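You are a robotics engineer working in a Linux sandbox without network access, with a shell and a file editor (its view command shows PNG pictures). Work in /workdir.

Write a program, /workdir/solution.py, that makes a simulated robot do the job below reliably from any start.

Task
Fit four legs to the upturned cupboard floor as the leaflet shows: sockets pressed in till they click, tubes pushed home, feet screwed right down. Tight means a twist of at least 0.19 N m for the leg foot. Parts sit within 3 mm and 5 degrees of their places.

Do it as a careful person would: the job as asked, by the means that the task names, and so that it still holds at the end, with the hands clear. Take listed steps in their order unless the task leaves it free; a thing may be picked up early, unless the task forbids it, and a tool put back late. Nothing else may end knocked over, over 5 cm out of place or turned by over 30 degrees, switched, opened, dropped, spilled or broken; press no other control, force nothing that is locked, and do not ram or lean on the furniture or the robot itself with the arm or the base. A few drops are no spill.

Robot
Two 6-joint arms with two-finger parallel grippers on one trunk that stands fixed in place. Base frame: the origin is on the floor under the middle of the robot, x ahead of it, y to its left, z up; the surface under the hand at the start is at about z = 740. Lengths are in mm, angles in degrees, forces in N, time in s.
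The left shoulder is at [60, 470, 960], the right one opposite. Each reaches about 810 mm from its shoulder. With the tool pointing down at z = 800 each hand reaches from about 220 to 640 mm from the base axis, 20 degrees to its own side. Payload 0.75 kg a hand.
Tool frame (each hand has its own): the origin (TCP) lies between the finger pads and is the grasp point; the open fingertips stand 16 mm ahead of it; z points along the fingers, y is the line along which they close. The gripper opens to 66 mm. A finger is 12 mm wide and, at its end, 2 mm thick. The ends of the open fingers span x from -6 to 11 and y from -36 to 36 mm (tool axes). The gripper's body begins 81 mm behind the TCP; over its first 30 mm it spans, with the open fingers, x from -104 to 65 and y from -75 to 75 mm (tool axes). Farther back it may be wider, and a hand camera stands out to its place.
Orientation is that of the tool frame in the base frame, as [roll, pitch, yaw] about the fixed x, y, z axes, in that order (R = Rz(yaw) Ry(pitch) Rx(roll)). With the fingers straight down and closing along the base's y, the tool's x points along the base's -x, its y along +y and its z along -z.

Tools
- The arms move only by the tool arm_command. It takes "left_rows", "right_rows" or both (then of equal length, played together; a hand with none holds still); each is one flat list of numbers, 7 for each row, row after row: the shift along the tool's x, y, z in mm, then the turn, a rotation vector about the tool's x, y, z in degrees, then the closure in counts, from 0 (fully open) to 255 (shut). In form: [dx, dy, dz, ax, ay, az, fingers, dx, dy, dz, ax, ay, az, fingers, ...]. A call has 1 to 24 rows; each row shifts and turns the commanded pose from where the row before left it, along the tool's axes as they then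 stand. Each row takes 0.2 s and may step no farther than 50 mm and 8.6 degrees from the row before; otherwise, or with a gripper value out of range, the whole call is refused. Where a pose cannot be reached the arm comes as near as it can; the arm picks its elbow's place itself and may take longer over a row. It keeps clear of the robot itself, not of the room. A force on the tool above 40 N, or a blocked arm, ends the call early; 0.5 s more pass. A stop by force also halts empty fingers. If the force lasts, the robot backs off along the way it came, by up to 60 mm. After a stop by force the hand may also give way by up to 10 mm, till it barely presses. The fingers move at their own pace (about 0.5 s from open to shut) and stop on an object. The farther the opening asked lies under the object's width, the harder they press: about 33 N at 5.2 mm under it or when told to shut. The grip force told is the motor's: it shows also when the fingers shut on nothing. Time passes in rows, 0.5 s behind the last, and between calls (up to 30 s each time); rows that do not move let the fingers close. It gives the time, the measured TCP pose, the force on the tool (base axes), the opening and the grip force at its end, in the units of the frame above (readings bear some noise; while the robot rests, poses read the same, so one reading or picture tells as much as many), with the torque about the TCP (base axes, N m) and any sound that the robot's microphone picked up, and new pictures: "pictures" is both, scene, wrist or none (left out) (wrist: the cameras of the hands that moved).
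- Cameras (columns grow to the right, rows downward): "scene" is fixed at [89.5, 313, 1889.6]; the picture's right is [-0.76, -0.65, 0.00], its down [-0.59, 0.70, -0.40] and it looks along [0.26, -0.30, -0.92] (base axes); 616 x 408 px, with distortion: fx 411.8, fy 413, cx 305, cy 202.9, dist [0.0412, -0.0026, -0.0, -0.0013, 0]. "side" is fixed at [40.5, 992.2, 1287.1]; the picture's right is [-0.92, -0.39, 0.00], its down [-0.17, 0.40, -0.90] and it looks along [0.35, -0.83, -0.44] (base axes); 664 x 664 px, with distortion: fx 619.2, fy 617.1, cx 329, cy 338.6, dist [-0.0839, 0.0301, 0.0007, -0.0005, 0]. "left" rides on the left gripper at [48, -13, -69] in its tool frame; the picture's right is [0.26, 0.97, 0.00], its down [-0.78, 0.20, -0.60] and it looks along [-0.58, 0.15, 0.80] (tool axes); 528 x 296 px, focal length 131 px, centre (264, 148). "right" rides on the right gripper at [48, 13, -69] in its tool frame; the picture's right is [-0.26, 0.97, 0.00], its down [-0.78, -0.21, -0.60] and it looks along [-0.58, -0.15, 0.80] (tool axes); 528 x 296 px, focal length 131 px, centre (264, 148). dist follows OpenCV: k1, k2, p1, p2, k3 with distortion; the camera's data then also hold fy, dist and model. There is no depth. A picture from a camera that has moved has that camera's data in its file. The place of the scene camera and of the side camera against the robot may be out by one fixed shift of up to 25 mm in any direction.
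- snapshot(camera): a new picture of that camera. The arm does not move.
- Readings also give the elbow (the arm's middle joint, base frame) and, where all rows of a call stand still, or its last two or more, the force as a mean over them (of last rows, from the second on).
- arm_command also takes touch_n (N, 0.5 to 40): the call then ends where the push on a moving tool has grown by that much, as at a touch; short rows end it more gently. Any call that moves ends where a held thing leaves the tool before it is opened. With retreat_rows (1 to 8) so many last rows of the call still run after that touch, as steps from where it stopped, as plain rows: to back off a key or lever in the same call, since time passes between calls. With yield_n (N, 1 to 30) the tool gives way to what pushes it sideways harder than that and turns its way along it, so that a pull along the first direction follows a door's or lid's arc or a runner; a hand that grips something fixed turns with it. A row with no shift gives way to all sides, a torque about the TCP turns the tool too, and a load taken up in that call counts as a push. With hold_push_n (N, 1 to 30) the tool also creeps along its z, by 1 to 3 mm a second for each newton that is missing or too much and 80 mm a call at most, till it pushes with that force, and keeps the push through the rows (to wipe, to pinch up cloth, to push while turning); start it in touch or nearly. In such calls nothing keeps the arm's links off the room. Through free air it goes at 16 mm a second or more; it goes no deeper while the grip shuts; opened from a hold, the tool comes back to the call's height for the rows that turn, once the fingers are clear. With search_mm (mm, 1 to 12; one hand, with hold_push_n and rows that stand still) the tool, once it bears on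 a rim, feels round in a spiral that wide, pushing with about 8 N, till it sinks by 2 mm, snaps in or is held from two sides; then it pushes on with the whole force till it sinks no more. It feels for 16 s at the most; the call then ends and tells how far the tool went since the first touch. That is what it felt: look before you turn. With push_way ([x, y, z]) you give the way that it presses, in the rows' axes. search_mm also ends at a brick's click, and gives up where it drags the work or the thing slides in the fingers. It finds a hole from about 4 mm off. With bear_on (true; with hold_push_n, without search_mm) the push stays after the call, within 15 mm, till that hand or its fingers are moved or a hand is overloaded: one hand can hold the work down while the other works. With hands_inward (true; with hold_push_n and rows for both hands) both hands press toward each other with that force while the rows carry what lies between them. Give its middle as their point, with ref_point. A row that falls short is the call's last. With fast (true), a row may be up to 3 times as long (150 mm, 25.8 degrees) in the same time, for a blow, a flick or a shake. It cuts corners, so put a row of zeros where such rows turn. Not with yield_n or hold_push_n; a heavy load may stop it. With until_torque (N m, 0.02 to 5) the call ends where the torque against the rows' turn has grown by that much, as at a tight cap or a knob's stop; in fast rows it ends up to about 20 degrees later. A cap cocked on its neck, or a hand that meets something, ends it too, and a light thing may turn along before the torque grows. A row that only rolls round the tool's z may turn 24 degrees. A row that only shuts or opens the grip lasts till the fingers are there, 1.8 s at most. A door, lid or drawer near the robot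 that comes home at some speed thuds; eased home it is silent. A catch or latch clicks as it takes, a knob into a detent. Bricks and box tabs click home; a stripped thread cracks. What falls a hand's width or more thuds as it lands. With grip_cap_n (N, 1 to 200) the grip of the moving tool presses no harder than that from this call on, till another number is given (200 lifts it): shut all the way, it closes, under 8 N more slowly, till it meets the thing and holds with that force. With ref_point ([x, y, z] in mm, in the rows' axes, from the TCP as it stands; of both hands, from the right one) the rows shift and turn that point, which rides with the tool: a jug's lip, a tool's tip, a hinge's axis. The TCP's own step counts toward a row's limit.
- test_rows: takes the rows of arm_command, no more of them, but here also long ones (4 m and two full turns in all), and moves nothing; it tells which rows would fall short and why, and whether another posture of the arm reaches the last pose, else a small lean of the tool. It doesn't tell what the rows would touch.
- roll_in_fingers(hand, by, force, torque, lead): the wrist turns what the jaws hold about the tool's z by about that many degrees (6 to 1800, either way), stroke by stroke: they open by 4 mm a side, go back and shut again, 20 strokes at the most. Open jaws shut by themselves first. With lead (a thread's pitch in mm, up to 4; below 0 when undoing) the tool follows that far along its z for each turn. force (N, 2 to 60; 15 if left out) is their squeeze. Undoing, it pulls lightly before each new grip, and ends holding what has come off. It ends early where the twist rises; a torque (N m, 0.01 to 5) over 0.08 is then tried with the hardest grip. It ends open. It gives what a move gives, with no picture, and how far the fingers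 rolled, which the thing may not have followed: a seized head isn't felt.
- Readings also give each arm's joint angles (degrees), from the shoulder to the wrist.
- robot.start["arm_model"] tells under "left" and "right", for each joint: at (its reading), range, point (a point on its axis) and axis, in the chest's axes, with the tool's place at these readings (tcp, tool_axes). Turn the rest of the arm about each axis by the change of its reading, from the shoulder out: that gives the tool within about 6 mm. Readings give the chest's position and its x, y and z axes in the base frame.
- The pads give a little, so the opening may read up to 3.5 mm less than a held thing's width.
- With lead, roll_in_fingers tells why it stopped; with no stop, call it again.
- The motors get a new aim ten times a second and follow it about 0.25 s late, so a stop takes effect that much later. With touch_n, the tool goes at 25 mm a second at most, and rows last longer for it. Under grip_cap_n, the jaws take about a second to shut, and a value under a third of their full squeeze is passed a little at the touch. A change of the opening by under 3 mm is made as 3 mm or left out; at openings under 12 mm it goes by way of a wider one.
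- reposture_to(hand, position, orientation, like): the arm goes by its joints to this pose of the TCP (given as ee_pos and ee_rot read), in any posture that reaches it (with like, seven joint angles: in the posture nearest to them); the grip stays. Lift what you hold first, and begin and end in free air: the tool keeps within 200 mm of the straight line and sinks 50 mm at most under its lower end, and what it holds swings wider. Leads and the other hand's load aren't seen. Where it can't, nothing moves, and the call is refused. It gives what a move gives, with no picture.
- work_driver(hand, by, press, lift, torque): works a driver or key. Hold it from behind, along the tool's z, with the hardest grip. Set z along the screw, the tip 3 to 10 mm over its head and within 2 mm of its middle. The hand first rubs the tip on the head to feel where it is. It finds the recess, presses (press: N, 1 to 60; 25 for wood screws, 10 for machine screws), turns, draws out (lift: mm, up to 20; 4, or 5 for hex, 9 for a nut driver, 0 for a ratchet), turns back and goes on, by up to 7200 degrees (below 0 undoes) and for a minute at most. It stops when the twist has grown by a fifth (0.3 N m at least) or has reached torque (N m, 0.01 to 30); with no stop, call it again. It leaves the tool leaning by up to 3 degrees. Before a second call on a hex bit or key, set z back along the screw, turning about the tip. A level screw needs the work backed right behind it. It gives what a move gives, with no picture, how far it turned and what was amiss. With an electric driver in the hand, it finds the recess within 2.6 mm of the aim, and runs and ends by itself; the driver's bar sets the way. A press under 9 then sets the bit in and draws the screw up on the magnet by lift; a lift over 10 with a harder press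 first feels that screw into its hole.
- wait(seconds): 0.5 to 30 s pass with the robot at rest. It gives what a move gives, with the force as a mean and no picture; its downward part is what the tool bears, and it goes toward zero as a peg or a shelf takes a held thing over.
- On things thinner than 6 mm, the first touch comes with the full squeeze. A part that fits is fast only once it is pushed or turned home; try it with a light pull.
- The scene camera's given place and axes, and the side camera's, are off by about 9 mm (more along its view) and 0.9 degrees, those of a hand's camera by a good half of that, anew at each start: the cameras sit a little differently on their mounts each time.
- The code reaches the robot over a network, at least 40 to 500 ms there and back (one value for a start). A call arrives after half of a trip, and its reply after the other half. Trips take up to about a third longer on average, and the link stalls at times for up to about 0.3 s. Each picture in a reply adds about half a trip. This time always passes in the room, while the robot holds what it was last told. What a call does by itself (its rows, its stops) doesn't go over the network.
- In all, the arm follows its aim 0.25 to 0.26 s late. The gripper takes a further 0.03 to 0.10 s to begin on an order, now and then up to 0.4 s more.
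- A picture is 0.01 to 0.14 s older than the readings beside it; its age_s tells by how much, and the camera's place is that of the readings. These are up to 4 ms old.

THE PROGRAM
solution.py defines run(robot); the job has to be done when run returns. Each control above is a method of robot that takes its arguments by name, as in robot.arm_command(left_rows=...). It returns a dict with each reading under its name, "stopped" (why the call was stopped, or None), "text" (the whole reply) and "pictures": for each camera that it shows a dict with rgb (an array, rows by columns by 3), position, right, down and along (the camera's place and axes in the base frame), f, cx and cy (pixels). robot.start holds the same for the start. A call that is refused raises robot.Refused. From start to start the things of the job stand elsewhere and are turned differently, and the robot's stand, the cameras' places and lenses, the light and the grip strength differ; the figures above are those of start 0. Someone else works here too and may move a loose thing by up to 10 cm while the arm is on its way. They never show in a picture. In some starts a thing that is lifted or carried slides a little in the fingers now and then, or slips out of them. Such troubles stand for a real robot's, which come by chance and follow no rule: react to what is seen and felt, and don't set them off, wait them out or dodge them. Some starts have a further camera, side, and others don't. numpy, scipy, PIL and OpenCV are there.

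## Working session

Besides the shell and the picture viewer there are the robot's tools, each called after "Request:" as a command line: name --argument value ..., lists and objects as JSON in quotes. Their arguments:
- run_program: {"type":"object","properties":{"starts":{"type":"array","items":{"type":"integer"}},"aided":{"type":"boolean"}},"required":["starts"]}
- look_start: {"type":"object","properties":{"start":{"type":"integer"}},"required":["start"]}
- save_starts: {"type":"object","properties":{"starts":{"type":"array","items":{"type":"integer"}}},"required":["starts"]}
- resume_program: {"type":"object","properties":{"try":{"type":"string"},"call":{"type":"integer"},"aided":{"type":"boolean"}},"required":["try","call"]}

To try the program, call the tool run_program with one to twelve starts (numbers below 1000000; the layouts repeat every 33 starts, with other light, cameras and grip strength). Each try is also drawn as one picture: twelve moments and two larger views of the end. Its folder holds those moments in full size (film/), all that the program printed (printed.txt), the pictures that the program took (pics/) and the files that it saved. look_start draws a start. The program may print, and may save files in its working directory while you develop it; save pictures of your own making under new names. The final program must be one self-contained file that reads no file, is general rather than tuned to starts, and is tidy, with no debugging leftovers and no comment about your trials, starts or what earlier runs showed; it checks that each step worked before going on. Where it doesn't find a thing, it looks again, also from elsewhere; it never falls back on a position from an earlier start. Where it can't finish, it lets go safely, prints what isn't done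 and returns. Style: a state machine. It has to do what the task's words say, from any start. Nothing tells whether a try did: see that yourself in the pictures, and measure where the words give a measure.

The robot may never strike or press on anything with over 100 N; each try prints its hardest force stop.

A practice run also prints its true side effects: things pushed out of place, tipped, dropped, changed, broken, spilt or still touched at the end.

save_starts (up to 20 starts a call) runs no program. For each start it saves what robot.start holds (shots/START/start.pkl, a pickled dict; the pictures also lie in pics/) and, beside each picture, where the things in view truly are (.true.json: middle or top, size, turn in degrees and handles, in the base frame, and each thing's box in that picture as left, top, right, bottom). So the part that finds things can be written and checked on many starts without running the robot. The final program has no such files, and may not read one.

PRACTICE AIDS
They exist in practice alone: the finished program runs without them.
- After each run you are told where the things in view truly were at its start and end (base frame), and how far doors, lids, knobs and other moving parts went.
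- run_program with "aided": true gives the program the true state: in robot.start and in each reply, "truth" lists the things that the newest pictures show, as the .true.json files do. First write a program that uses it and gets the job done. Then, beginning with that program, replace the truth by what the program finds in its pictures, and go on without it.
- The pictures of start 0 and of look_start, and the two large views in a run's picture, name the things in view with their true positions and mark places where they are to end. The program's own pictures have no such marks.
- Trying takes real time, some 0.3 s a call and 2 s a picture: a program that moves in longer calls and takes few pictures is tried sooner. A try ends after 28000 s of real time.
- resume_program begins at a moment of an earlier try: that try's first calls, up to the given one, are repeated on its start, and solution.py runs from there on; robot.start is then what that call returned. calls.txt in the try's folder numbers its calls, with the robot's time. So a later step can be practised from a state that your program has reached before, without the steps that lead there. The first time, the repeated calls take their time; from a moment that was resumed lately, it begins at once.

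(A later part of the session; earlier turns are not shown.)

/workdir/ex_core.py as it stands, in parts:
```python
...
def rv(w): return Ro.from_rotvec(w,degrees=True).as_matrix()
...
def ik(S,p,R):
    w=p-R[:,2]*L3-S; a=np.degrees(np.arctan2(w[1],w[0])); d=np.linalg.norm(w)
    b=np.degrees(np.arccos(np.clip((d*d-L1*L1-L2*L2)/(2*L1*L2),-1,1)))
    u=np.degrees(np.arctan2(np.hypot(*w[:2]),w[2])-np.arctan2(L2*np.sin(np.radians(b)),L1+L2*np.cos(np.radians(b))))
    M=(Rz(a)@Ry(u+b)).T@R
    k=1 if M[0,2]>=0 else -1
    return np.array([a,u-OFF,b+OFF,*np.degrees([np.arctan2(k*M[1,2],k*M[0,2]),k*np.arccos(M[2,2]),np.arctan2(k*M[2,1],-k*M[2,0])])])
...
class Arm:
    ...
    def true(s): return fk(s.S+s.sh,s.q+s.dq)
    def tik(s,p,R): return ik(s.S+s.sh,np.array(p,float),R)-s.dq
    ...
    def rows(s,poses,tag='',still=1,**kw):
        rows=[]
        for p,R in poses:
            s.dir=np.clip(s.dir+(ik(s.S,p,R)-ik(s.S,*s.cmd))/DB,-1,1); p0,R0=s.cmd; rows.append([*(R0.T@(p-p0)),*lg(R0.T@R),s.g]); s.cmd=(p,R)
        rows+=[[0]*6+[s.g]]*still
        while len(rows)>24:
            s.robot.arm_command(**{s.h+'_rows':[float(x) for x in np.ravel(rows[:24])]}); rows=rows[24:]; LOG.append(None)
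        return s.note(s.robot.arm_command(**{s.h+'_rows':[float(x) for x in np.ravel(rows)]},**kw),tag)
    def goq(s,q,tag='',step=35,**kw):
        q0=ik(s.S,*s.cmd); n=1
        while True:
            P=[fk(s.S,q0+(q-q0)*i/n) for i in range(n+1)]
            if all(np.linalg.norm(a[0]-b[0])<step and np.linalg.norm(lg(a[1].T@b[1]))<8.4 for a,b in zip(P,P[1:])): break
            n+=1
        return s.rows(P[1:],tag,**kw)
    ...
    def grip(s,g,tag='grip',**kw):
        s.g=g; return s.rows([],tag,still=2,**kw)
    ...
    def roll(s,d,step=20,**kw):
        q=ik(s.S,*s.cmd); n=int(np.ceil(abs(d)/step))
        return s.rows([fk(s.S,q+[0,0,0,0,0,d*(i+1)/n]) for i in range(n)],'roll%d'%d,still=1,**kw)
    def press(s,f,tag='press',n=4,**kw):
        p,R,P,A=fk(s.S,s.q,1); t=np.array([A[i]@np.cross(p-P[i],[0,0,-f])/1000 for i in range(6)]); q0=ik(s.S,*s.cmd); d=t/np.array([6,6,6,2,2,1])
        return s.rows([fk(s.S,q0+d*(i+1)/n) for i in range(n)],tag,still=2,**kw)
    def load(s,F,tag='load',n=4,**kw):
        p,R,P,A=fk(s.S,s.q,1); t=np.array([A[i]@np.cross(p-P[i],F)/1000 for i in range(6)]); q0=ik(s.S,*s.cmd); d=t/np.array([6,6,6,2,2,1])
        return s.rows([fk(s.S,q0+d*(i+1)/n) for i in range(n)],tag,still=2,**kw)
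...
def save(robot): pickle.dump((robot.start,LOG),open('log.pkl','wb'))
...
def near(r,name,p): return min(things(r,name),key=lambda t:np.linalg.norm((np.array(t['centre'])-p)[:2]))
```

```bash
cd /workdir && head -14 runs/019_start0/printed.txt | cut -c1-200; grep -e '####' -e heard runs/019_start0/printed.txt | cut -c1-200
```

```text
1 l roll-125 t377 P 360.3 218.9 894.4 z -0.2 -0.2 F -0.6 1.7 0.8 M 0.03 0.04 -0.14 q6 -105.8 e6 0.0 gap 65.8  
2 l grip t378 P 360.3 219.1 894.5 z -0.1 -0.2 F -2.3 1.7 0.3 M -0.07 -0.16 0.05 q6 -106.3 e6 0.5 gap 54.4  
3 r  t382 P 272.2 16.2 928.2 z 11.8 25.3 F -3.8 -8.3 -0.7 M 0.06 -0.03 -0.01 q6 5.2 e6 -0.9 gap 66.0  
      pane 451,68,758 y-88 t0 740-776
4 r  t384 P 313.3 95.9 869.7 z 18.7 40.2 F -1.6 -8.4 3.6 M -0.13 0.01 0.00 q6 26.5 e6 -26.6 gap 66.0  ["right hand out of reach, approached as far as the arm can: row 5 (row 5: the arm can't take that
      pane 451,68,758 y-88 t0 740-776
5 r  t386 P 330.4 133.8 846.7 z 19.4 41.3 F -0.5 -8.1 4.2 M 0.00 -0.01 0.02 q6 28.5 e6 -29.9 gap 66.0  
6 r  t387 P 338.2 154.8 836.3 z 19.4 41.4 F -2.8 -10.9 2.9 M 0.09 -0.01 0.01 q6 17.9 e6 -27.8 gap 66.0  
7 r  t388 P 345.7 175.0 825.0 z 18.7 41.5 F -5.6 -14.4 2.9 M 0.34 -0.16 -0.05 q6 7.7 e6 5.4 gap 66.0  
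      tube 361,222,823 y-137 t0 763-883 | sock 361,221,765 y-114 t0 745-786 | foot 362,222,878 y180 t0 858-899 | pane 451,68,758 y-88 t0 740-776
8 r grip t390 P 345.9 175.8 825.2 z 18.6 41.6 F -4.6 -12.3 2.3 M 0.36 -0.23 -0.03 q6 6.5 e6 6.6 gap 0.0  
      tube 362,222,823 y-137 t1 763-883 | sock 361,221,765 y-114 t0 745-786 | foot 362,222,878 y180 t1 858-899 | pane 451,68,758 y-88 t0 740-776
9 l roll1 t391 P 361.6 220.2 894.6 z -0.3 -0.2 F 2.9 -2.4 1.1 M -0.19 0.54 0.21 q6 -105.3 e6 1.0 gap 54.4  
      tube 362,222,823 y-138 t1 763-883 | sock 361,221,765 y-114 t0 745-786 | foot 362,222,878 y179 t1 857-899 | pane 451,68,758 y-88 t0 740-776
#### Mz 0.21 e6 1.03 rel -43 tube -138 [ 2.90 -2.40  1.10]
#### Mz 0.23 e6 0.91 rel -43 tube -140 [-2.00  2.70 -0.20]
#### Mz 0.26 e6 1.41 rel -43 tube -141 [ 1.50  0.60  1.30]
#### Mz 0.26 e6 1.35 rel -43 tube -142 [ 1.40  1.30  3.30]
#### Mz -0.09 e6 0.08 rel -43 tube -141 [-2.60  3.60  0.30]
#### Mz -0.07 e6 0.17 rel -43 tube -138 [-2.10  3.50  0.00]
#### Mz -0.13 e6 0.15 rel -43 tube -135 [-2.70  3.20 -0.30]
#### Mz -0.12 e6 -0.20 rel -43 tube -132 [-3.10  3.90  0.10]
#### Mz -0.10 e6 -0.24 rel -43 tube -129 [-3.10  4.30 -0.30]
#### Mz -0.13 e6 -0.19 rel -43 tube -126 [-3.10  3.40  0.00]
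#### Mz -0.15 e6 -0.38 rel -43 tube -123 [-1.60  1.50  0.30]
#### Mz -0.14 e6 -0.08 rel -43 tube -120 [-0.90  1.70  0.60]
#### Mz -0.14 e6 -0.12 rel -43 tube -117 [-1.20  1.80  1.20]
#### Mz -0.13 e6 -0.36 rel -43 tube -114 [-0.60  0.80  1.50]
#### Mz -0.12 e6 -0.17 rel -43 tube -111 [-1.90  1.60 -0.20]
#### Mz -0.10 e6 -0.14 rel -43 tube -108 [-1.20  2.10  0.10]
#### Mz 0.07 e6 1.05 rel -43 tube -110 [ 3.30 -2.20 23.90]
#### Mz 0.04 e6 1.02 rel -43 tube -113 [ 2.10 -1.60 24.40]
#### Mz 0.11 e6 0.86 rel -43 tube -116 [-2.20  1.70 20.70]
#### Mz 0.09 e6 0.86 rel -43 tube -119 [ 1.20 -2.40 23.80]
#### Mz 0.06 e6 0.87 rel -43 tube -122 [ 1.00 -2.00 24.10]
#### Mz 0.11 e6 0.90 rel -43 tube -125 [-1.40  0.10 22.90]
#### Mz 0.05 e6 0.98 rel -43 tube -128 [ 2.60 -1.20 23.90]
#### Mz 0.09 e6 1.07 rel -43 tube -131 [ 0.80 -1.40 21.90]
#### Mz 0.22 e6 1.14 rel -43 tube -134 [-1.30  1.40 20.90]
#### Mz 0.19 e6 1.21 rel -43 tube -137 [ 2.20 -0.90 24.30]
#### Mz 0.17 e6 1.31 rel -43 tube -139 [ 2.60 -1.00 24.40]
#### Mz 0.19 e6 0.92 rel -43 tube -142 [ 3.40 -1.10 23.70]
```

```bash
cd /workdir && cat ex_core.py > solution.py; cat >> solution.py <<'E'
def run(robot):
    try: main(robot)
    finally: save(robot)
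def main(robot):
    a=Arm(robot,'left'); W=dict(pictures='wrist'); a.g=255
    s,L=pickle.load(open('/workdir/runs/011_start0/log.pkl','rb'))
    a.cmd=(L[7][2],L[7][3])
    r=a.p-a.S; t=np.array([r[1],-r[0],0]); t/=np.linalg.norm(t); rad=np.array([-t[1],t[0],0])
    def rep(tag=''):
        f,u,k=near(a.r,'foot',a.p),near(a.r,'tube',a.p),near(a.r,'sock',a.p); print('#### %s side %.1f rad %.1f Fz %.1f Mz %.2f q6 %.0f rel %d tilt %d %d'%(tag,-a.F@t,a.F@rad,a.F[2],a.M[2],a.q[5],(f['yaw']-u['yaw']+180)%360-180,u['tilt'],k['tilt']),f['centre'],a.r['stopped'] or '')
    a.press(49,**W); rep('push')
    a.roll(60,step=5,**W); rep('slow')
    a.roll(120,step=23.9,**W); rep('quick')
    try:
        a.roll(-180,step=23.9,**W); rep('back')
        a.roll(230,step=58,fast=True,**W); rep('fast')
        a.roll(-230,step=58,fast=True,**W); rep('fast back')
    except robot.Refused as e:
        print('####',e); return
    a.press(-39); p0,R0=a.true(); q0=a.q.copy(); c=np.array([361,221,772.])
    for th in (6,9,12):
        a.roll(-120-a.q[5]); qc=ik(a.S,*a.cmd); p0,R0=a.true(); D=rv(np.cross([0,0,1],t)*th); d=a.tik(c+D@(p0-c),D@R0)-a.q
        a.goq(qc+d,step=6,**W); rep('tilt %d'%th); a.press(37,**W); rep('push')
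        for i in range(4): a.roll(15,step=5,**W); rep('turn')
        for i in range(2): a.roll(-30,step=5,**W); rep('undo')
        a.press(-37); a.goq(qc,step=6,**W); rep('up')
E
```

```text
(no output)
```

Request:
resume_program --try "011_start0" --call 187 --aided true

```text
start 0: the program ran to its end; ended at 343 s after 5 calls; force stops 0; side effects: leg foot1 is still touched; picture: runs/020_start0/film.png
truly, at the start (base frame, mm): leg tube middle [370.0, -288.0, 800.0], turned -32.0 degrees; leg tube middle [438.0, -185.0, 800.0], turned 93.0 degrees; leg tube middle [513.0, -230.0, 800.0], turned -90.0 degrees; leg tube middle [687.0, -216.0, 800.0], turned 116.0 degrees; leg socket middle [337.0, 345.0, 763.0], turned -90.0 degrees; leg foot middle [551.0, 469.0, 760.0], turned -7.0 degrees; leg socket middle [425.0, 345.0, 763.0], turned -90.0 degrees; leg foot middle [520.0, 565.0, 760.0], turned -49.0 degrees; leg socket middle [513.0, 345.0, 763.0], turned -90.0 degrees; leg foot middle [315.0, -378.0, 760.0], turned 99.0 degrees; leg socket middle [758.0, 349.0, 760.0], turned 98.0 degrees; leg foot middle [531.0, -339.0, 760.0], turned -80.0 degrees; cupboard floor panel middle [460.0, 59.0, 758.0], turned -90.0 degrees
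truly, at the end (base frame, mm): leg tube middle [361.0, 221.0, 822.0], turned 0.0 degrees; leg tube middle [438.0, -185.0, 800.0], turned 93.0 degrees; leg tube middle [513.0, -230.0, 800.0], turned -90.0 degrees; leg tube middle [687.0, -216.0, 800.0], turned 116.0 degrees; leg socket middle [361.0, 221.0, 765.0], turned -112.0 degrees; leg foot middle [361.0, 220.0, 877.0], turned -43.0 degrees; leg socket middle [425.0, 345.0, 763.0], turned -90.0 degrees; leg foot middle [520.0, 565.0, 760.0], turned -49.0 degrees; leg socket middle [513.0, 345.0, 763.0], turned -90.0 degrees; leg foot middle [315.0, -378.0, 760.0], turned 99.0 degrees; leg socket middle [758.0, 349.0, 760.0], turned 98.0 degrees; leg foot middle [531.0, -339.0, 760.0], turned -80.0 degrees; cupboard floor panel middle [451.0, 68.0, 758.0], turned -88.0 degrees
1 l press t335 P 361.6 218.9 894.4 z 0.1 -0.3 F -1.4 0.9 31.0 M -0.09 -0.43 -0.01 q6 -118.9 e6 0.2 gap 53.8  
      tube 361,221,823 y-11 t0 762-883 | sock 361,221,765 y-112 t0 745-786 | foot 361,221,878 y-43 t0 857-898 | pane 451,68,758 y-88 t0 740-776
#### push side -0.2 rad -1.7 Fz 31.0 Mz -0.01 q6 -119 rel -32 tilt 0 0 [361.0, 221.0, 878.0] 
2 l roll60 t338 P 360.1 219.7 894.2 z -0.3 -0.1 F 1.9 -2.0 35.7 M 0.19 0.00 0.11 q6 -59.9 e6 1.1 gap 53.8  
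      tube 362,221,822 y-60 t1 762-883 | sock 361,221,765 y-112 t0 745-786 | foot 362,220,877 y-102 t1 857-898 | pane 451,68,758 y-88 t0 740-776
#### slow side -0.3 rad 2.7 Fz 35.7 Mz 0.11 q6 -60 rel -42 tilt 1 0 [362.0, 220.0, 877.0] 
3 l roll120 t340 P 361.8 222.6 894.2 z -0.3 0.1 F -1.6 2.2 35.1 M 0.15 0.13 0.13 q6 60.3 e6 0.9 gap 53.8  
      tube 361,220,822 y-179 t1 762-883 | sock 361,221,765 y-113 t0 745-786 | foot 361,219,878 y138 t1 857-898 | pane 451,68,758 y-88 t0 740-776
#### quick side 0.7 rad -2.6 Fz 35.1 Mz 0.13 q6 60 rel -43 tilt 1 0 [361.0, 219.0, 878.0] 
4 l roll-180 t343 P 361.2 218.9 893.9 z 0.1 -0.2 F -0.2 0.1 31.7 M 0.09 -0.17 -0.14 q6 -118.7 e6 -0.1 gap 53.8  
      tube 361,221,822 y0 t0 762-883 | sock 361,221,765 y-112 t0 745-786 | foot 361,220,878 y-44 t0 857-898 | pane 451,68,758 y-88 t0 740-776
#### back side -0.1 rad -0.2 Fz 31.7 Mz -0.14 q6 -119 rel -44 tilt 0 0 [361.0, 220.0, 878.0] 
#### row 1 steps farther than a row can; nothing moved
```

```bash
cd /workdir && grep -e '####' -e heard runs/020_start0/printed.txt | cut -c1-200
```

```text
#### push side -0.2 rad -1.7 Fz 31.0 Mz -0.01 q6 -119 rel -32 tilt 0 0 [361.0, 221.0, 878.0] 
#### slow side -0.3 rad 2.7 Fz 35.7 Mz 0.11 q6 -60 rel -42 tilt 1 0 [362.0, 220.0, 877.0] 
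#### quick side 0.7 rad -2.6 Fz 35.1 Mz 0.13 q6 60 rel -43 tilt 1 0 [361.0, 219.0, 878.0] 
#### back side -0.1 rad -0.2 Fz 31.7 Mz -0.14 q6 -119 rel -44 tilt 0 0 [361.0, 220.0, 878.0] 
#### row 1 steps farther than a row can; nothing moved
```

```bash
cd /workdir && cat ex_core.py > solution.py; cat >> solution.py <<'E'
def run(robot):
    try: main(robot)
    finally: save(robot)
def main(robot):
    a=Arm(robot,'left'); W=dict(pictures='wrist'); a.g=255
    s,L=pickle.load(open('/workdir/runs/011_start0/log.pkl','rb'))
    a.cmd=(L[7][2],L[7][3]); out=[]
    def rel():
        a.rows([],'look',**W); f,u=near(a.r,'foot',a.p),near(a.r,'tube',a.p); return (f['yaw']-u['yaw']+180)%360-180
    def sweep(tag,d,n):
        rec=[]
        for i in range(n): a.roll(d); rec.append((a.q[5],a.M[2],ik(a.S,*a.cmd)[5]-a.q[5]))
        out.append((tag,np.array(rec),rel()))
    a.roll(-22); sweep('fwd',3,15); sweep('back',-3,15)
    a.grip(0); a.roll(-3); a.roll(3); sweep('free fwd',3,15); sweep('free back',-3,15); a.grip(255)
    a.press(36); sweep('push fwd',3,15); sweep('push back',-3,15); a.press(-36)
    a.grip(0); a.roll(45); a.grip(255); sweep('fwd2',3,15); sweep('back2',-3,15)
    a.grip(0); a.roll(-3); a.roll(3); sweep('free fwd2',3,15); sweep('free back2',-3,15)
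    pickle.dump(out,open('out.pkl','wb'))
E
```

```text
(no output)
```

Request:
resume_program --try "018_start0" --call 195 --aided true

```text
start 0: the program ran to its end; ended at 540 s after 173 calls; force stops 0; side effects: leg tube1 is still touched; picture: runs/021_start0/film.png
truly, at the start (base frame, mm): leg tube middle [370.0, -288.0, 800.0], turned -32.0 degrees; leg tube middle [438.0, -185.0, 800.0], turned 93.0 degrees; leg tube middle [513.0, -230.0, 800.0], turned -90.0 degrees; leg tube middle [687.0, -216.0, 800.0], turned 116.0 degrees; leg socket middle [337.0, 345.0, 763.0], turned -90.0 degrees; leg foot middle [551.0, 469.0, 760.0], turned -7.0 degrees; leg socket middle [425.0, 345.0, 763.0], turned -90.0 degrees; leg foot middle [520.0, 565.0, 760.0], turned -49.0 degrees; leg socket middle [513.0, 345.0, 763.0], turned -90.0 degrees; leg foot middle [315.0, -378.0, 760.0], turned 99.0 degrees; leg socket middle [758.0, 349.0, 760.0], turned 98.0 degrees; leg foot middle [531.0, -339.0, 760.0], turned -80.0 degrees; cupboard floor panel middle [460.0, 59.0, 758.0], turned -90.0 degrees
truly, at the end (base frame, mm): leg tube middle [363.0, 222.0, 823.0], turned -12.0 degrees; leg tube middle [438.0, -185.0, 800.0], turned 93.0 degrees; leg tube middle [513.0, -230.0, 800.0], turned -90.0 degrees; leg tube middle [687.0, -216.0, 800.0], turned 116.0 degrees; leg socket middle [363.0, 221.0, 765.0], turned -112.0 degrees; leg foot middle [362.0, 222.0, 879.0], turned -23.0 degrees; leg socket middle [425.0, 345.0, 763.0], turned -90.0 degrees; leg foot middle [520.0, 565.0, 760.0], turned -49.0 degrees; leg socket middle [513.0, 345.0, 763.0], turned -90.0 degrees; leg foot middle [315.0, -378.0, 760.0], turned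 99.0 degrees; leg socket middle [758.0, 349.0, 760.0], turned 98.0 degrees; leg foot middle [531.0, -339.0, 760.0], turned -80.0 degrees; cupboard floor panel middle [452.0, 67.0, 758.0], turned -89.0 degrees
18.9 893.8 z -0.2 -0.3 F -1.3 0.5 0.0 M 0.02 -0.09 0.05 q6 -57.1 e6 0.3 gap 65.8  
155 l roll3 t520 P 360.8 218.9 893.9 z -0.2 -0.3 F -0.5 0.1 0.0 M -0.03 -0.11 0.11 q6 -54.4 e6 0.6 gap 65.8  
156 l roll3 t521 P 360.6 219.7 893.8 z -0.1 -0.1 F -0.4 0.4 0.4 M -0.07 -0.01 0.15 q6 -51.8 e6 1.0 gap 65.8  
157 l look t522 P 360.6 219.6 893.8 z -0.1 -0.1 F -0.6 0.9 -0.5 M -0.08 -0.05 0.12 q6 -51.8 e6 1.0 gap 65.8  
      tube 363,222,823 y-12 t1 763-883 | sock 363,221,765 y-112 t0 745-786 | foot 362,222,879 y-23 t1 858-899 | pane 452,67,758 y-89 t0 740-776
158 l roll-3 t523 P 360.2 219.5 893.8 z -0.2 -0.1 F -2.0 3.4 -0.1 M -0.03 -0.15 -0.10 q6 -53.9 e6 0.1 gap 65.8  
159 l roll-3 t524 P 359.9 219.4 893.9 z -0.4 -0.1 F -2.0 0.8 -0.8 M 0.01 -0.11 -0.13 q6 -56.6 e6 -0.2 gap 65.8  
160 l roll-3 t526 P 360.7 219.7 894.0 z -0.2 -0.0 F -0.4 1.4 -1.1 M -0.08 -0.05 -0.09 q6 -60.1 e6 0.3 gap 65.8  
161 l roll-3 t527 P 360.2 219.4 894.0 z -0.3 -0.1 F -1.5 1.5 -0.4 M -0.03 -0.06 -0.14 q6 -62.8 e6 0.0 gap 65.8  
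162 l roll-3 t528 P 360.9 219.3 894.0 z -0.1 -0.1 F -0.6 -0.1 0.1 M -0.01 0.10 -0.08 q6 -65.9 e6 0.1 gap 65.8  
163 l roll-3 t529 P 360.5 219.2 894.0 z -0.2 -0.1 F -0.7 1.1 0.9 M -0.02 -0.09 -0.13 q6 -68.7 e6 -0.1 gap 65.8  
164 l roll-3 t530 P 359.9 219.1 893.9 z -0.3 -0.1 F -2.0 1.8 -0.8 M -0.05 -0.07 -0.08 q6 -71.7 e6 -0.1 gap 65.8  
165 l roll-3 t531 P 360.1 219.1 893.9 z -0.3 -0.2 F 1.0 -0.8 0.5 M 0.05 -0.01 -0.11 q6 -74.8 e6 0.0 gap 65.8  
166 l roll-3 t532 P 360.7 218.7 893.8 z -0.2 -0.3 F 1.5 -1.5 0.4 M 0.03 0.11 -0.04 q6 -77.9 e6 0.1 gap 65.8  
167 l roll-3 t533 P 361.1 218.2 893.7 z -0.1 -0.5 F 0.7 -0.6 0.1 M 0.02 -0.07 -0.12 q6 -80.6 e6 -0.2 gap 65.8  
168 l roll-3 t534 P 361.4 219.0 893.9 z 0.1 -0.3 F 0.9 -0.7 -0.3 M 0.00 -0.09 -0.07 q6 -84.1 e6 0.3 gap 65.8  
169 l roll-3 t535 P 360.9 218.6 893.9 z -0.2 -0.4 F 0.5 -0.8 0.8 M 0.10 0.03 -0.14 q6 -86.5 e6 -0.3 gap 65.8  
170 l roll-3 t536 P 360.6 218.0 893.8 z -0.1 -0.5 F 0.9 -0.3 -1.0 M -0.01 -0.08 -0.10 q6 -89.5 e6 -0.3 gap 65.8  
171 l roll-3 t538 P 360.7 218.2 893.7 z -0.1 -0.4 F -0.3 -0.2 -0.1 M -0.05 -0.11 -0.12 q6 -92.7 e6 -0.0 gap 65.8  
172 l roll-3 t539 P 360.5 218.0 893.7 z -0.1 -0.5 F 0.8 -1.7 0.3 M 0.00 -0.06 -0.11 q6 -95.4 e6 -0.4 gap 65.8  
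173 l look t540 P 360.5 218.1 893.7 z -0.2 -0.5 F 0.3 -0.1 -0.2 M -0.01 -0.05 -0.10 q6 -95.3 e6 -0.5 gap 65.8  
      tube 363,222,823 y-12 t1 763-883 | sock 363,221,765 y-112 t0 745-786 | foot 362,222,879 y-23 t1 858-900 | pane 452,67,758 y-89 t0 740-776
```

```bash
cd /workdir && python3 -c "
import pickle,numpy as np
np.set_printoptions(precision=2,suppress=True,linewidth=200,sign=' ',floatmode='fixed')
for tag,r,rel in pickle.load(open('runs/021_start0/out.pkl','rb')):
    if 'back' in tag: r=r[::-1]
    print('%-10s q %.0f..%.0f rel end %d'%(tag,r[0,0],r[-1,0],rel)); print('   Mz',r[:,1]); print('   e6',r[:,2])
"
```

```text
fwd        q -138..-98 rel end -53
   Mz [ 0.14  0.13  0.12  0.14  0.17  0.08  0.16  0.24  0.26  0.36  0.33  0.44  0.49  0.50  0.49]
   e6 [ 0.58  0.49  0.81  0.51  0.82  0.40  0.83  0.78  0.79  1.33  0.77  1.60  1.63  1.45  1.77]
back       q -141..-98 rel end -10
   Mz [-0.17 -0.13 -0.18 -0.14 -0.11 -0.16 -0.15 -0.17 -0.24 -0.29 -0.33 -0.37 -0.44 -0.44 -0.37]
   e6 [-0.07  0.26  0.08  0.03 -0.03 -0.12  0.00 -0.31 -0.38 -0.12 -0.56 -0.65 -0.80 -0.76 -1.04]
free fwd   q -138..-96 rel end -11
   Mz [ 0.08  0.14  0.07  0.06  0.09  0.05  0.03  0.03  0.10  0.08  0.05  0.08  0.09  0.07  0.10]
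   e6 [ 0.16  0.89  0.50  0.55  0.74  0.46  0.48  0.43  0.73  0.49  0.26  0.75  0.72  0.29  0.61]
free back  q -141..-98 rel end -11
   Mz [-0.12 -0.12 -0.15 -0.09 -0.13 -0.11 -0.11 -0.14 -0.08 -0.08 -0.14 -0.14 -0.11 -0.12 -0.08]
   e6 [-0.00 -0.41 -0.09  0.30 -0.22 -0.31  0.38 -0.31  0.30  0.28 -0.39 -0.34 -0.14 -0.44 -0.34]
push fwd   q -139..-97 rel end -54
   Mz [ 0.15  0.15  0.06  0.16  0.12  0.12  0.19  0.20  0.24  0.25  0.29  0.37  0.36  0.43  0.44]
   e6 [ 0.99  1.36  0.65  0.95  1.16  0.44  0.78  0.97  1.15  1.18  1.45  1.37  1.53  1.19  1.51]
push back  q -141..-98 rel end -11
   Mz [-0.24 -0.25 -0.24 -0.24 -0.19 -0.26 -0.24 -0.29 -0.29 -0.35 -0.39 -0.44 -0.45 -0.50 -0.50]
   e6 [ 0.04 -0.12 -0.07 -0.23 -0.08  0.02 -0.22  0.01 -0.52 -0.29 -0.42 -0.48 -0.83 -0.90 -1.07]
fwd2       q -94..-52 rel end -54
   Mz [ 0.14  0.18  0.13  0.19  0.16  0.22  0.25  0.34  0.29  0.35  0.39  0.46  0.45  0.50  0.50]
   e6 [ 1.20  0.93  0.66  1.09  0.99  1.11  1.24  1.33  0.82  1.11  1.35  1.42  1.61  1.43  1.51]
back2      q -96..-53 rel end -11
   Mz [-0.11 -0.17 -0.09 -0.16 -0.19 -0.11 -0.20 -0.25 -0.21 -0.33 -0.37 -0.37 -0.47 -0.48 -0.41]
   e6 [-0.27 -0.62  0.11 -0.56 -0.53  0.19 -0.50 -0.77 -0.07 -0.55 -0.84 -0.76 -0.73 -0.57 -0.56]
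free fwd2  q -94..-52 rel end -11
   Mz [ 0.05  0.10  0.10  0.10  0.07  0.08  0.03  0.06  0.11  0.06  0.10  0.09  0.05  0.11  0.15]
   e6 [ 0.82  0.28  0.55  0.51  0.20  0.58  0.51  0.57  0.92  0.54  0.77  0.82  0.32  0.63  1.03]
free back2 q -95..-54 rel end -11
   Mz [-0.11 -0.12 -0.10 -0.14 -0.07 -0.12 -0.04 -0.11 -0.08 -0.13 -0.08 -0.14 -0.09 -0.13 -0.10]
   e6 [-0.44 -0.05 -0.30 -0.27  0.35 -0.23  0.09  0.03 -0.11 -0.11  0.13  0.02  0.32 -0.16  0.14]
```

```bash
cd /workdir && cat ex_core.py > solution.py; cat >> solution.py <<'E'
def run(robot):
    try: main(robot)
    finally: save(robot)
def main(robot):
    a=Arm(robot,'left'); W=dict(pictures='wrist'); a.g=255
    s,L=pickle.load(open('/workdir/runs/011_start0/log.pkl','rb'))
    a.cmd=(L[7][2],L[7][3])
    r=a.p-a.S; t=np.array([r[1],-r[0],0]); t/=np.linalg.norm(t); rad=np.array([-t[1],t[0],0])
    def rep(tag=''):
        f,u,k=near(a.r,'foot',a.p),near(a.r,'tube',a.p),near(a.r,'sock',a.p); print('#### %s side %.1f rad %.1f Fz %.1f Mz %.2f q6 %.0f rel %d tilt %d %d'%(tag,-a.F@t,a.F@rad,a.F[2],a.M[2],a.q[5],(f['yaw']-u['yaw']+180)%360-180,u['tilt'],k['tilt']),f['centre'],(a.r['stopped'] or '')[:150])
    def push(f):
        tot=0
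        for i in range(3):
            e=f-a.F[2]
            if e<2: break
            a.press(1.35*e,**W); tot+=1.35*e
        rep('push'); return tot
    for T in (.08,.12,.16,.19,.22,.26):
        tot=push(33); a.roll(40,step=5,until_torque=T,**W); rep('T %.2f'%T)
    if not a.r['stopped']: a.press(-tot+5)
    c=np.array([361,221,772.])
    for th in (3,5,7):
        a.grip(0); a.roll(-120-a.q[5]); a.grip(255); qc=ik(a.S,*a.cmd); p0,R0=a.true(); D=rv(np.cross([0,0,1],t)*th); d=a.tik(c+D@(p0-c),D@R0)-a.q
        a.goq(qc+d,step=6,**W); rep('tilt %d'%th); tot=push(32)
        a.roll(60,step=5,until_torque=.2+.02*th,**W); rep('turn T %.2f'%(.2+.02*th))
        qc[5]=a.q[5]; a.goq(qc,step=6,**W); rep('up')
E
```

```text
(no output)
```

Request:
resume_program --try "011_start0" --call 187 --aided true

```text
start 0: the program ran to its end; ended at 424 s after 42 calls; force stops 0; side effects: leg tube1 is still touched; leg foot1 is still touched; picture: runs/022_start0/film.png
truly, at the start (base frame, mm): leg tube middle [370.0, -288.0, 800.0], turned -32.0 degrees; leg tube middle [438.0, -185.0, 800.0], turned 93.0 degrees; leg tube middle [513.0, -230.0, 800.0], turned -90.0 degrees; leg tube middle [687.0, -216.0, 800.0], turned 116.0 degrees; leg socket middle [337.0, 345.0, 763.0], turned -90.0 degrees; leg foot middle [551.0, 469.0, 760.0], turned -7.0 degrees; leg socket middle [425.0, 345.0, 763.0], turned -90.0 degrees; leg foot middle [520.0, 565.0, 760.0], turned -49.0 degrees; leg socket middle [513.0, 345.0, 763.0], turned -90.0 degrees; leg foot middle [315.0, -378.0, 760.0], turned 99.0 degrees; leg socket middle [758.0, 349.0, 760.0], turned 98.0 degrees; leg foot middle [531.0, -339.0, 760.0], turned -80.0 degrees; cupboard floor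 panel middle [460.0, 59.0, 758.0], turned -90.0 degrees
truly, at the end (base frame, mm): leg tube middle [344.0, 225.0, 826.0], turned 90.0 degrees; leg tube middle [438.0, -185.0, 800.0], turned 93.0 degrees; leg tube middle [513.0, -230.0, 800.0], turned -90.0 degrees; leg tube middle [687.0, -216.0, 800.0], turned 116.0 degrees; leg socket middle [343.0, 224.0, 766.0], turned -117.0 degrees; leg foot middle [344.0, 226.0, 881.0], turned 45.0 degrees; leg socket middle [425.0, 345.0, 763.0], turned -90.0 degrees; leg foot middle [520.0, 565.0, 760.0], turned -49.0 degrees; leg socket middle [513.0, 345.0, 763.0], turned -90.0 degrees; leg foot middle [315.0, -378.0, 760.0], turned 99.0 degrees; leg socket middle [758.0, 349.0, 760.0], turned 98.0 degrees; leg foot middle [531.0, -339.0, 760.0], turned -80.0 degrees; cupboard floor panel middle [440.0, 75.0, 758.0], turned -86.0 degrees
 F 4.0 -4.8 -1.3 M -0.44 -0.42 -0.09 q6 -67.5 e6 0.4 gap 43.1  
      tube 345,224,826 y143 t1 766-887 | sock 347,223,766 y-116 t1 745-787 | foot 344,224,882 y97 t1 861-903 | pane 442,73,758 y-86 t0 740-776
#### up side -1.1 rad 6.1 Fz -1.3 Mz -0.09 q6 -68 rel -46 tilt 1 1 [344.0, 224.0, 882.0] 
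34 l grip t406 P 343.4 231.0 856.7 z -5.4 3.9 F 4.5 -4.4 -4.3 M -0.02 -0.15 -0.01 q6 -67.5 e6 0.3 gap 66.0  
35 l roll-52 t408 P 343.8 231.4 857.4 z -5.2 3.8 F 7.2 -5.3 -2.5 M 0.00 0.11 -0.09 q6 -120.0 e6 0.3 gap 66.0  
36 l grip t409 P 343.6 231.5 857.4 z -5.2 3.9 F 4.6 -3.7 -0.9 M -0.05 0.00 -0.08 q6 -120.4 e6 0.7 gap 44.5  
37 l  t410 P 338.5 225.3 858.9 z -0.9 8.5 F 2.6 -1.3 -0.1 M -0.21 0.09 -0.07 q6 -129.0 e6 0.1 gap 44.2  
      tube 343,220,824 y142 t6 763-886 | sock 347,223,766 y-116 t1 745-787 | foot 339,216,879 y97 t6 855-904 | pane 442,73,758 y-86 t0 740-776
#### tilt 7 side 0.7 rad 2.8 Fz -0.1 Mz -0.07 q6 -129 rel -45 tilt 6 1 [339.0, 216.0, 879.0] 
38 l press t412 P 339.4 225.2 857.7 z -0.5 8.7 F 0.9 0.5 23.5 M -0.26 -0.03 0.00 q6 -129.3 e6 0.5 gap 43.8  
      tube 343,220,824 y143 t5 762-885 | sock 347,223,766 y-116 t1 745-787 | foot 339,216,878 y97 t5 854-903 | pane 442,73,758 y-86 t0 740-776
39 l press t414 P 339.9 225.2 857.3 z -0.4 8.6 F 3.0 -1.4 29.8 M -0.37 -0.04 -0.05 q6 -129.4 e6 0.5 gap 43.6  
      tube 343,220,823 y142 t5 762-885 | sock 347,223,766 y-116 t1 745-787 | foot 340,216,878 y97 t5 854-902 | pane 442,73,758 y-86 t0 740-776
40 l press t416 P 340.2 225.0 856.8 z -0.3 8.6 F 1.2 0.5 31.7 M -0.33 -0.18 0.01 q6 -129.3 e6 0.4 gap 43.6  
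      tube 343,220,823 y142 t5 762-885 | sock 347,223,766 y-116 t1 745-787 | foot 340,216,878 y97 t5 854-902 | pane 442,73,758 y-86 t0 740-776
#### push side 1.1 rad 0.6 Fz 31.7 Mz 0.01 q6 -129 rel -45 tilt 5 1 [340.0, 216.0, 878.0] 
41 l roll60 t422 P 346.3 225.4 855.1 z 0.5 8.1 F 7.3 -2.9 24.6 M -0.59 -0.51 0.14 q6 -70.2 e6 1.3 gap 43.8  
      tube 344,221,823 y82 t3 762-885 | sock 347,223,766 y-117 t1 745-787 | foot 342,219,878 y37 t3 856-901 | pane 442,73,758 y-86 t0 740-776
#### turn T 0.34 side 2.5 rad 7.5 Fz 24.6 Mz 0.14 q6 -70 rel -45 tilt 3 1 [342.0, 219.0, 878.0] 
42 l  t424 P 346.2 231.2 856.7 z -4.8 3.5 F 5.1 -4.5 -0.3 M -0.16 -0.36 0.00 q6 -70.4 e6 0.2 gap 43.8  
      tube 344,225,826 y90 t1 765-886 | sock 343,224,766 y-117 t1 745-787 | foot 344,226,881 y45 t1 860-902 | pane 440,75,758 y-86 t0 740-776
#### up side -0.2 rad 6.8 Fz -0.3 Mz 0.00 q6 -70 rel -45 tilt 1 1 [344.0, 226.0, 881.0]
```

```bash
cd /workdir && grep -e '####' -e heard runs/022_start0/printed.txt | cut -c1-250
```

```text
#### push side -0.4 rad 2.7 Fz 33.8 Mz 0.00 q6 -119 rel -32 tilt 0 0 [361.0, 220.0, 878.0] 
#### T 0.08 side -0.7 rad -4.2 Fz 1.6 Mz -0.12 q6 -100 rel -40 tilt 1 0 [362.0, 220.0, 878.0] stopped in row 5 (left hand): the torque grew by the amount asked; the commanded pose is now the measured one
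#### push side -0.1 rad 2.2 Fz 31.5 Mz -0.04 q6 -101 rel -40 tilt 1 0 [361.0, 220.0, 878.0] 
#### T 0.12 side -0.2 rad -3.9 Fz 2.3 Mz -0.14 q6 -87 rel -41 tilt 1 0 [361.0, 220.0, 878.0] stopped in row 4 (left hand): the torque grew by the amount asked; the commanded pose is now the measured one
#### push side -0.2 rad -0.3 Fz 32.9 Mz -0.07 q6 -88 rel -40 tilt 1 0 [361.0, 220.0, 878.0] 
#### T 0.16 side 0.3 rad -3.9 Fz 1.2 Mz -0.15 q6 -75 rel -41 tilt 1 0 [361.0, 220.0, 878.0] stopped in row 4 (left hand): the torque grew by the amount asked; the commanded pose is now the measured one
#### push side 0.1 rad -0.8 Fz 32.2 Mz -0.06 q6 -75 rel -41 tilt 1 0 [361.0, 220.0, 878.0] 
#### T 0.19 side 0.0 rad -3.3 Fz 35.7 Mz 0.20 q6 -36 rel -43 tilt 1 0 [362.0, 220.0, 877.0] 
#### push side 0.0 rad -3.3 Fz 35.7 Mz 0.20 q6 -36 rel -43 tilt 1 0 [362.0, 220.0, 877.0] 
#### T 0.22 side 0.5 rad -2.7 Fz 33.4 Mz 0.09 q6 4 rel -43 tilt 1 0 [362.0, 220.0, 877.0] 
#### push side 0.5 rad -2.7 Fz 33.4 Mz 0.09 q6 4 rel -43 tilt 1 0 [362.0, 220.0, 877.0] 
#### T 0.26 side 0.7 rad -3.4 Fz 33.5 Mz 0.12 q6 44 rel -43 tilt 1 0 [361.0, 219.0, 877.0] 
#### tilt 3 side 0.5 rad 0.8 Fz 0.2 Mz -0.06 q6 -123 rel -43 tilt 6 2 [349.0, 229.0, 880.0] 
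#### push side 1.5 rad 6.7 Fz 31.2 Mz -0.16 q6 -124 rel -43 tilt 5 2 [352.0, 229.0, 878.0] 
#### turn T 0.26 side 0.2 rad -1.3 Fz 1.7 Mz -0.13 q6 -114 rel -45 tilt 5 2 [355.0, 230.0, 879.0] stopped in row 3 (left hand): the torque grew by the amount asked; the commanded pose is now the measured one
#### up side 2.1 rad 7.2 Fz 0.1 Mz -0.12 q6 -115 rel -45 tilt 6 2 [354.0, 233.0, 879.0] 
#### tilt 5 side 1.4 rad 0.1 Fz -0.2 Mz -0.08 q6 -126 rel -46 tilt 6 2 [342.0, 219.0, 880.0] 
#### push side 2.9 rad 6.9 Fz 30.2 Mz 0.01 q6 -126 rel -45 tilt 3 2 [348.0, 223.0, 878.0] 
#### turn T 0.30 side 2.3 rad 6.8 Fz 20.6 Mz 0.18 q6 -67 rel -45 tilt 2 1 [347.0, 221.0, 878.0] 
#### up side -1.1 rad 6.1 Fz -1.3 Mz -0.09 q6 -68 rel -46 tilt 1 1 [344.0, 224.0, 882.0] 
#### tilt 7 side 0.7 rad 2.8 Fz -0.1 Mz -0.07 q6 -129 rel -45 tilt 6 1 [339.0, 216.0, 879.0] 
#### push side 1.1 rad 0.6 Fz 31.7 Mz 0.01 q6 -129 rel -45 tilt 5 1 [340.0, 216.0, 878.0] 
#### turn T 0.34 side 2.5 rad 7.5 Fz 24.6 Mz 0.14 q6 -70 rel -45 tilt 3 1 [342.0, 219.0, 878.0] 
#### up side -0.2 rad 6.8 Fz -0.3 Mz 0.00 q6 -70 rel -45 tilt 1 1 [344.0, 226.0, 881.0] 
```

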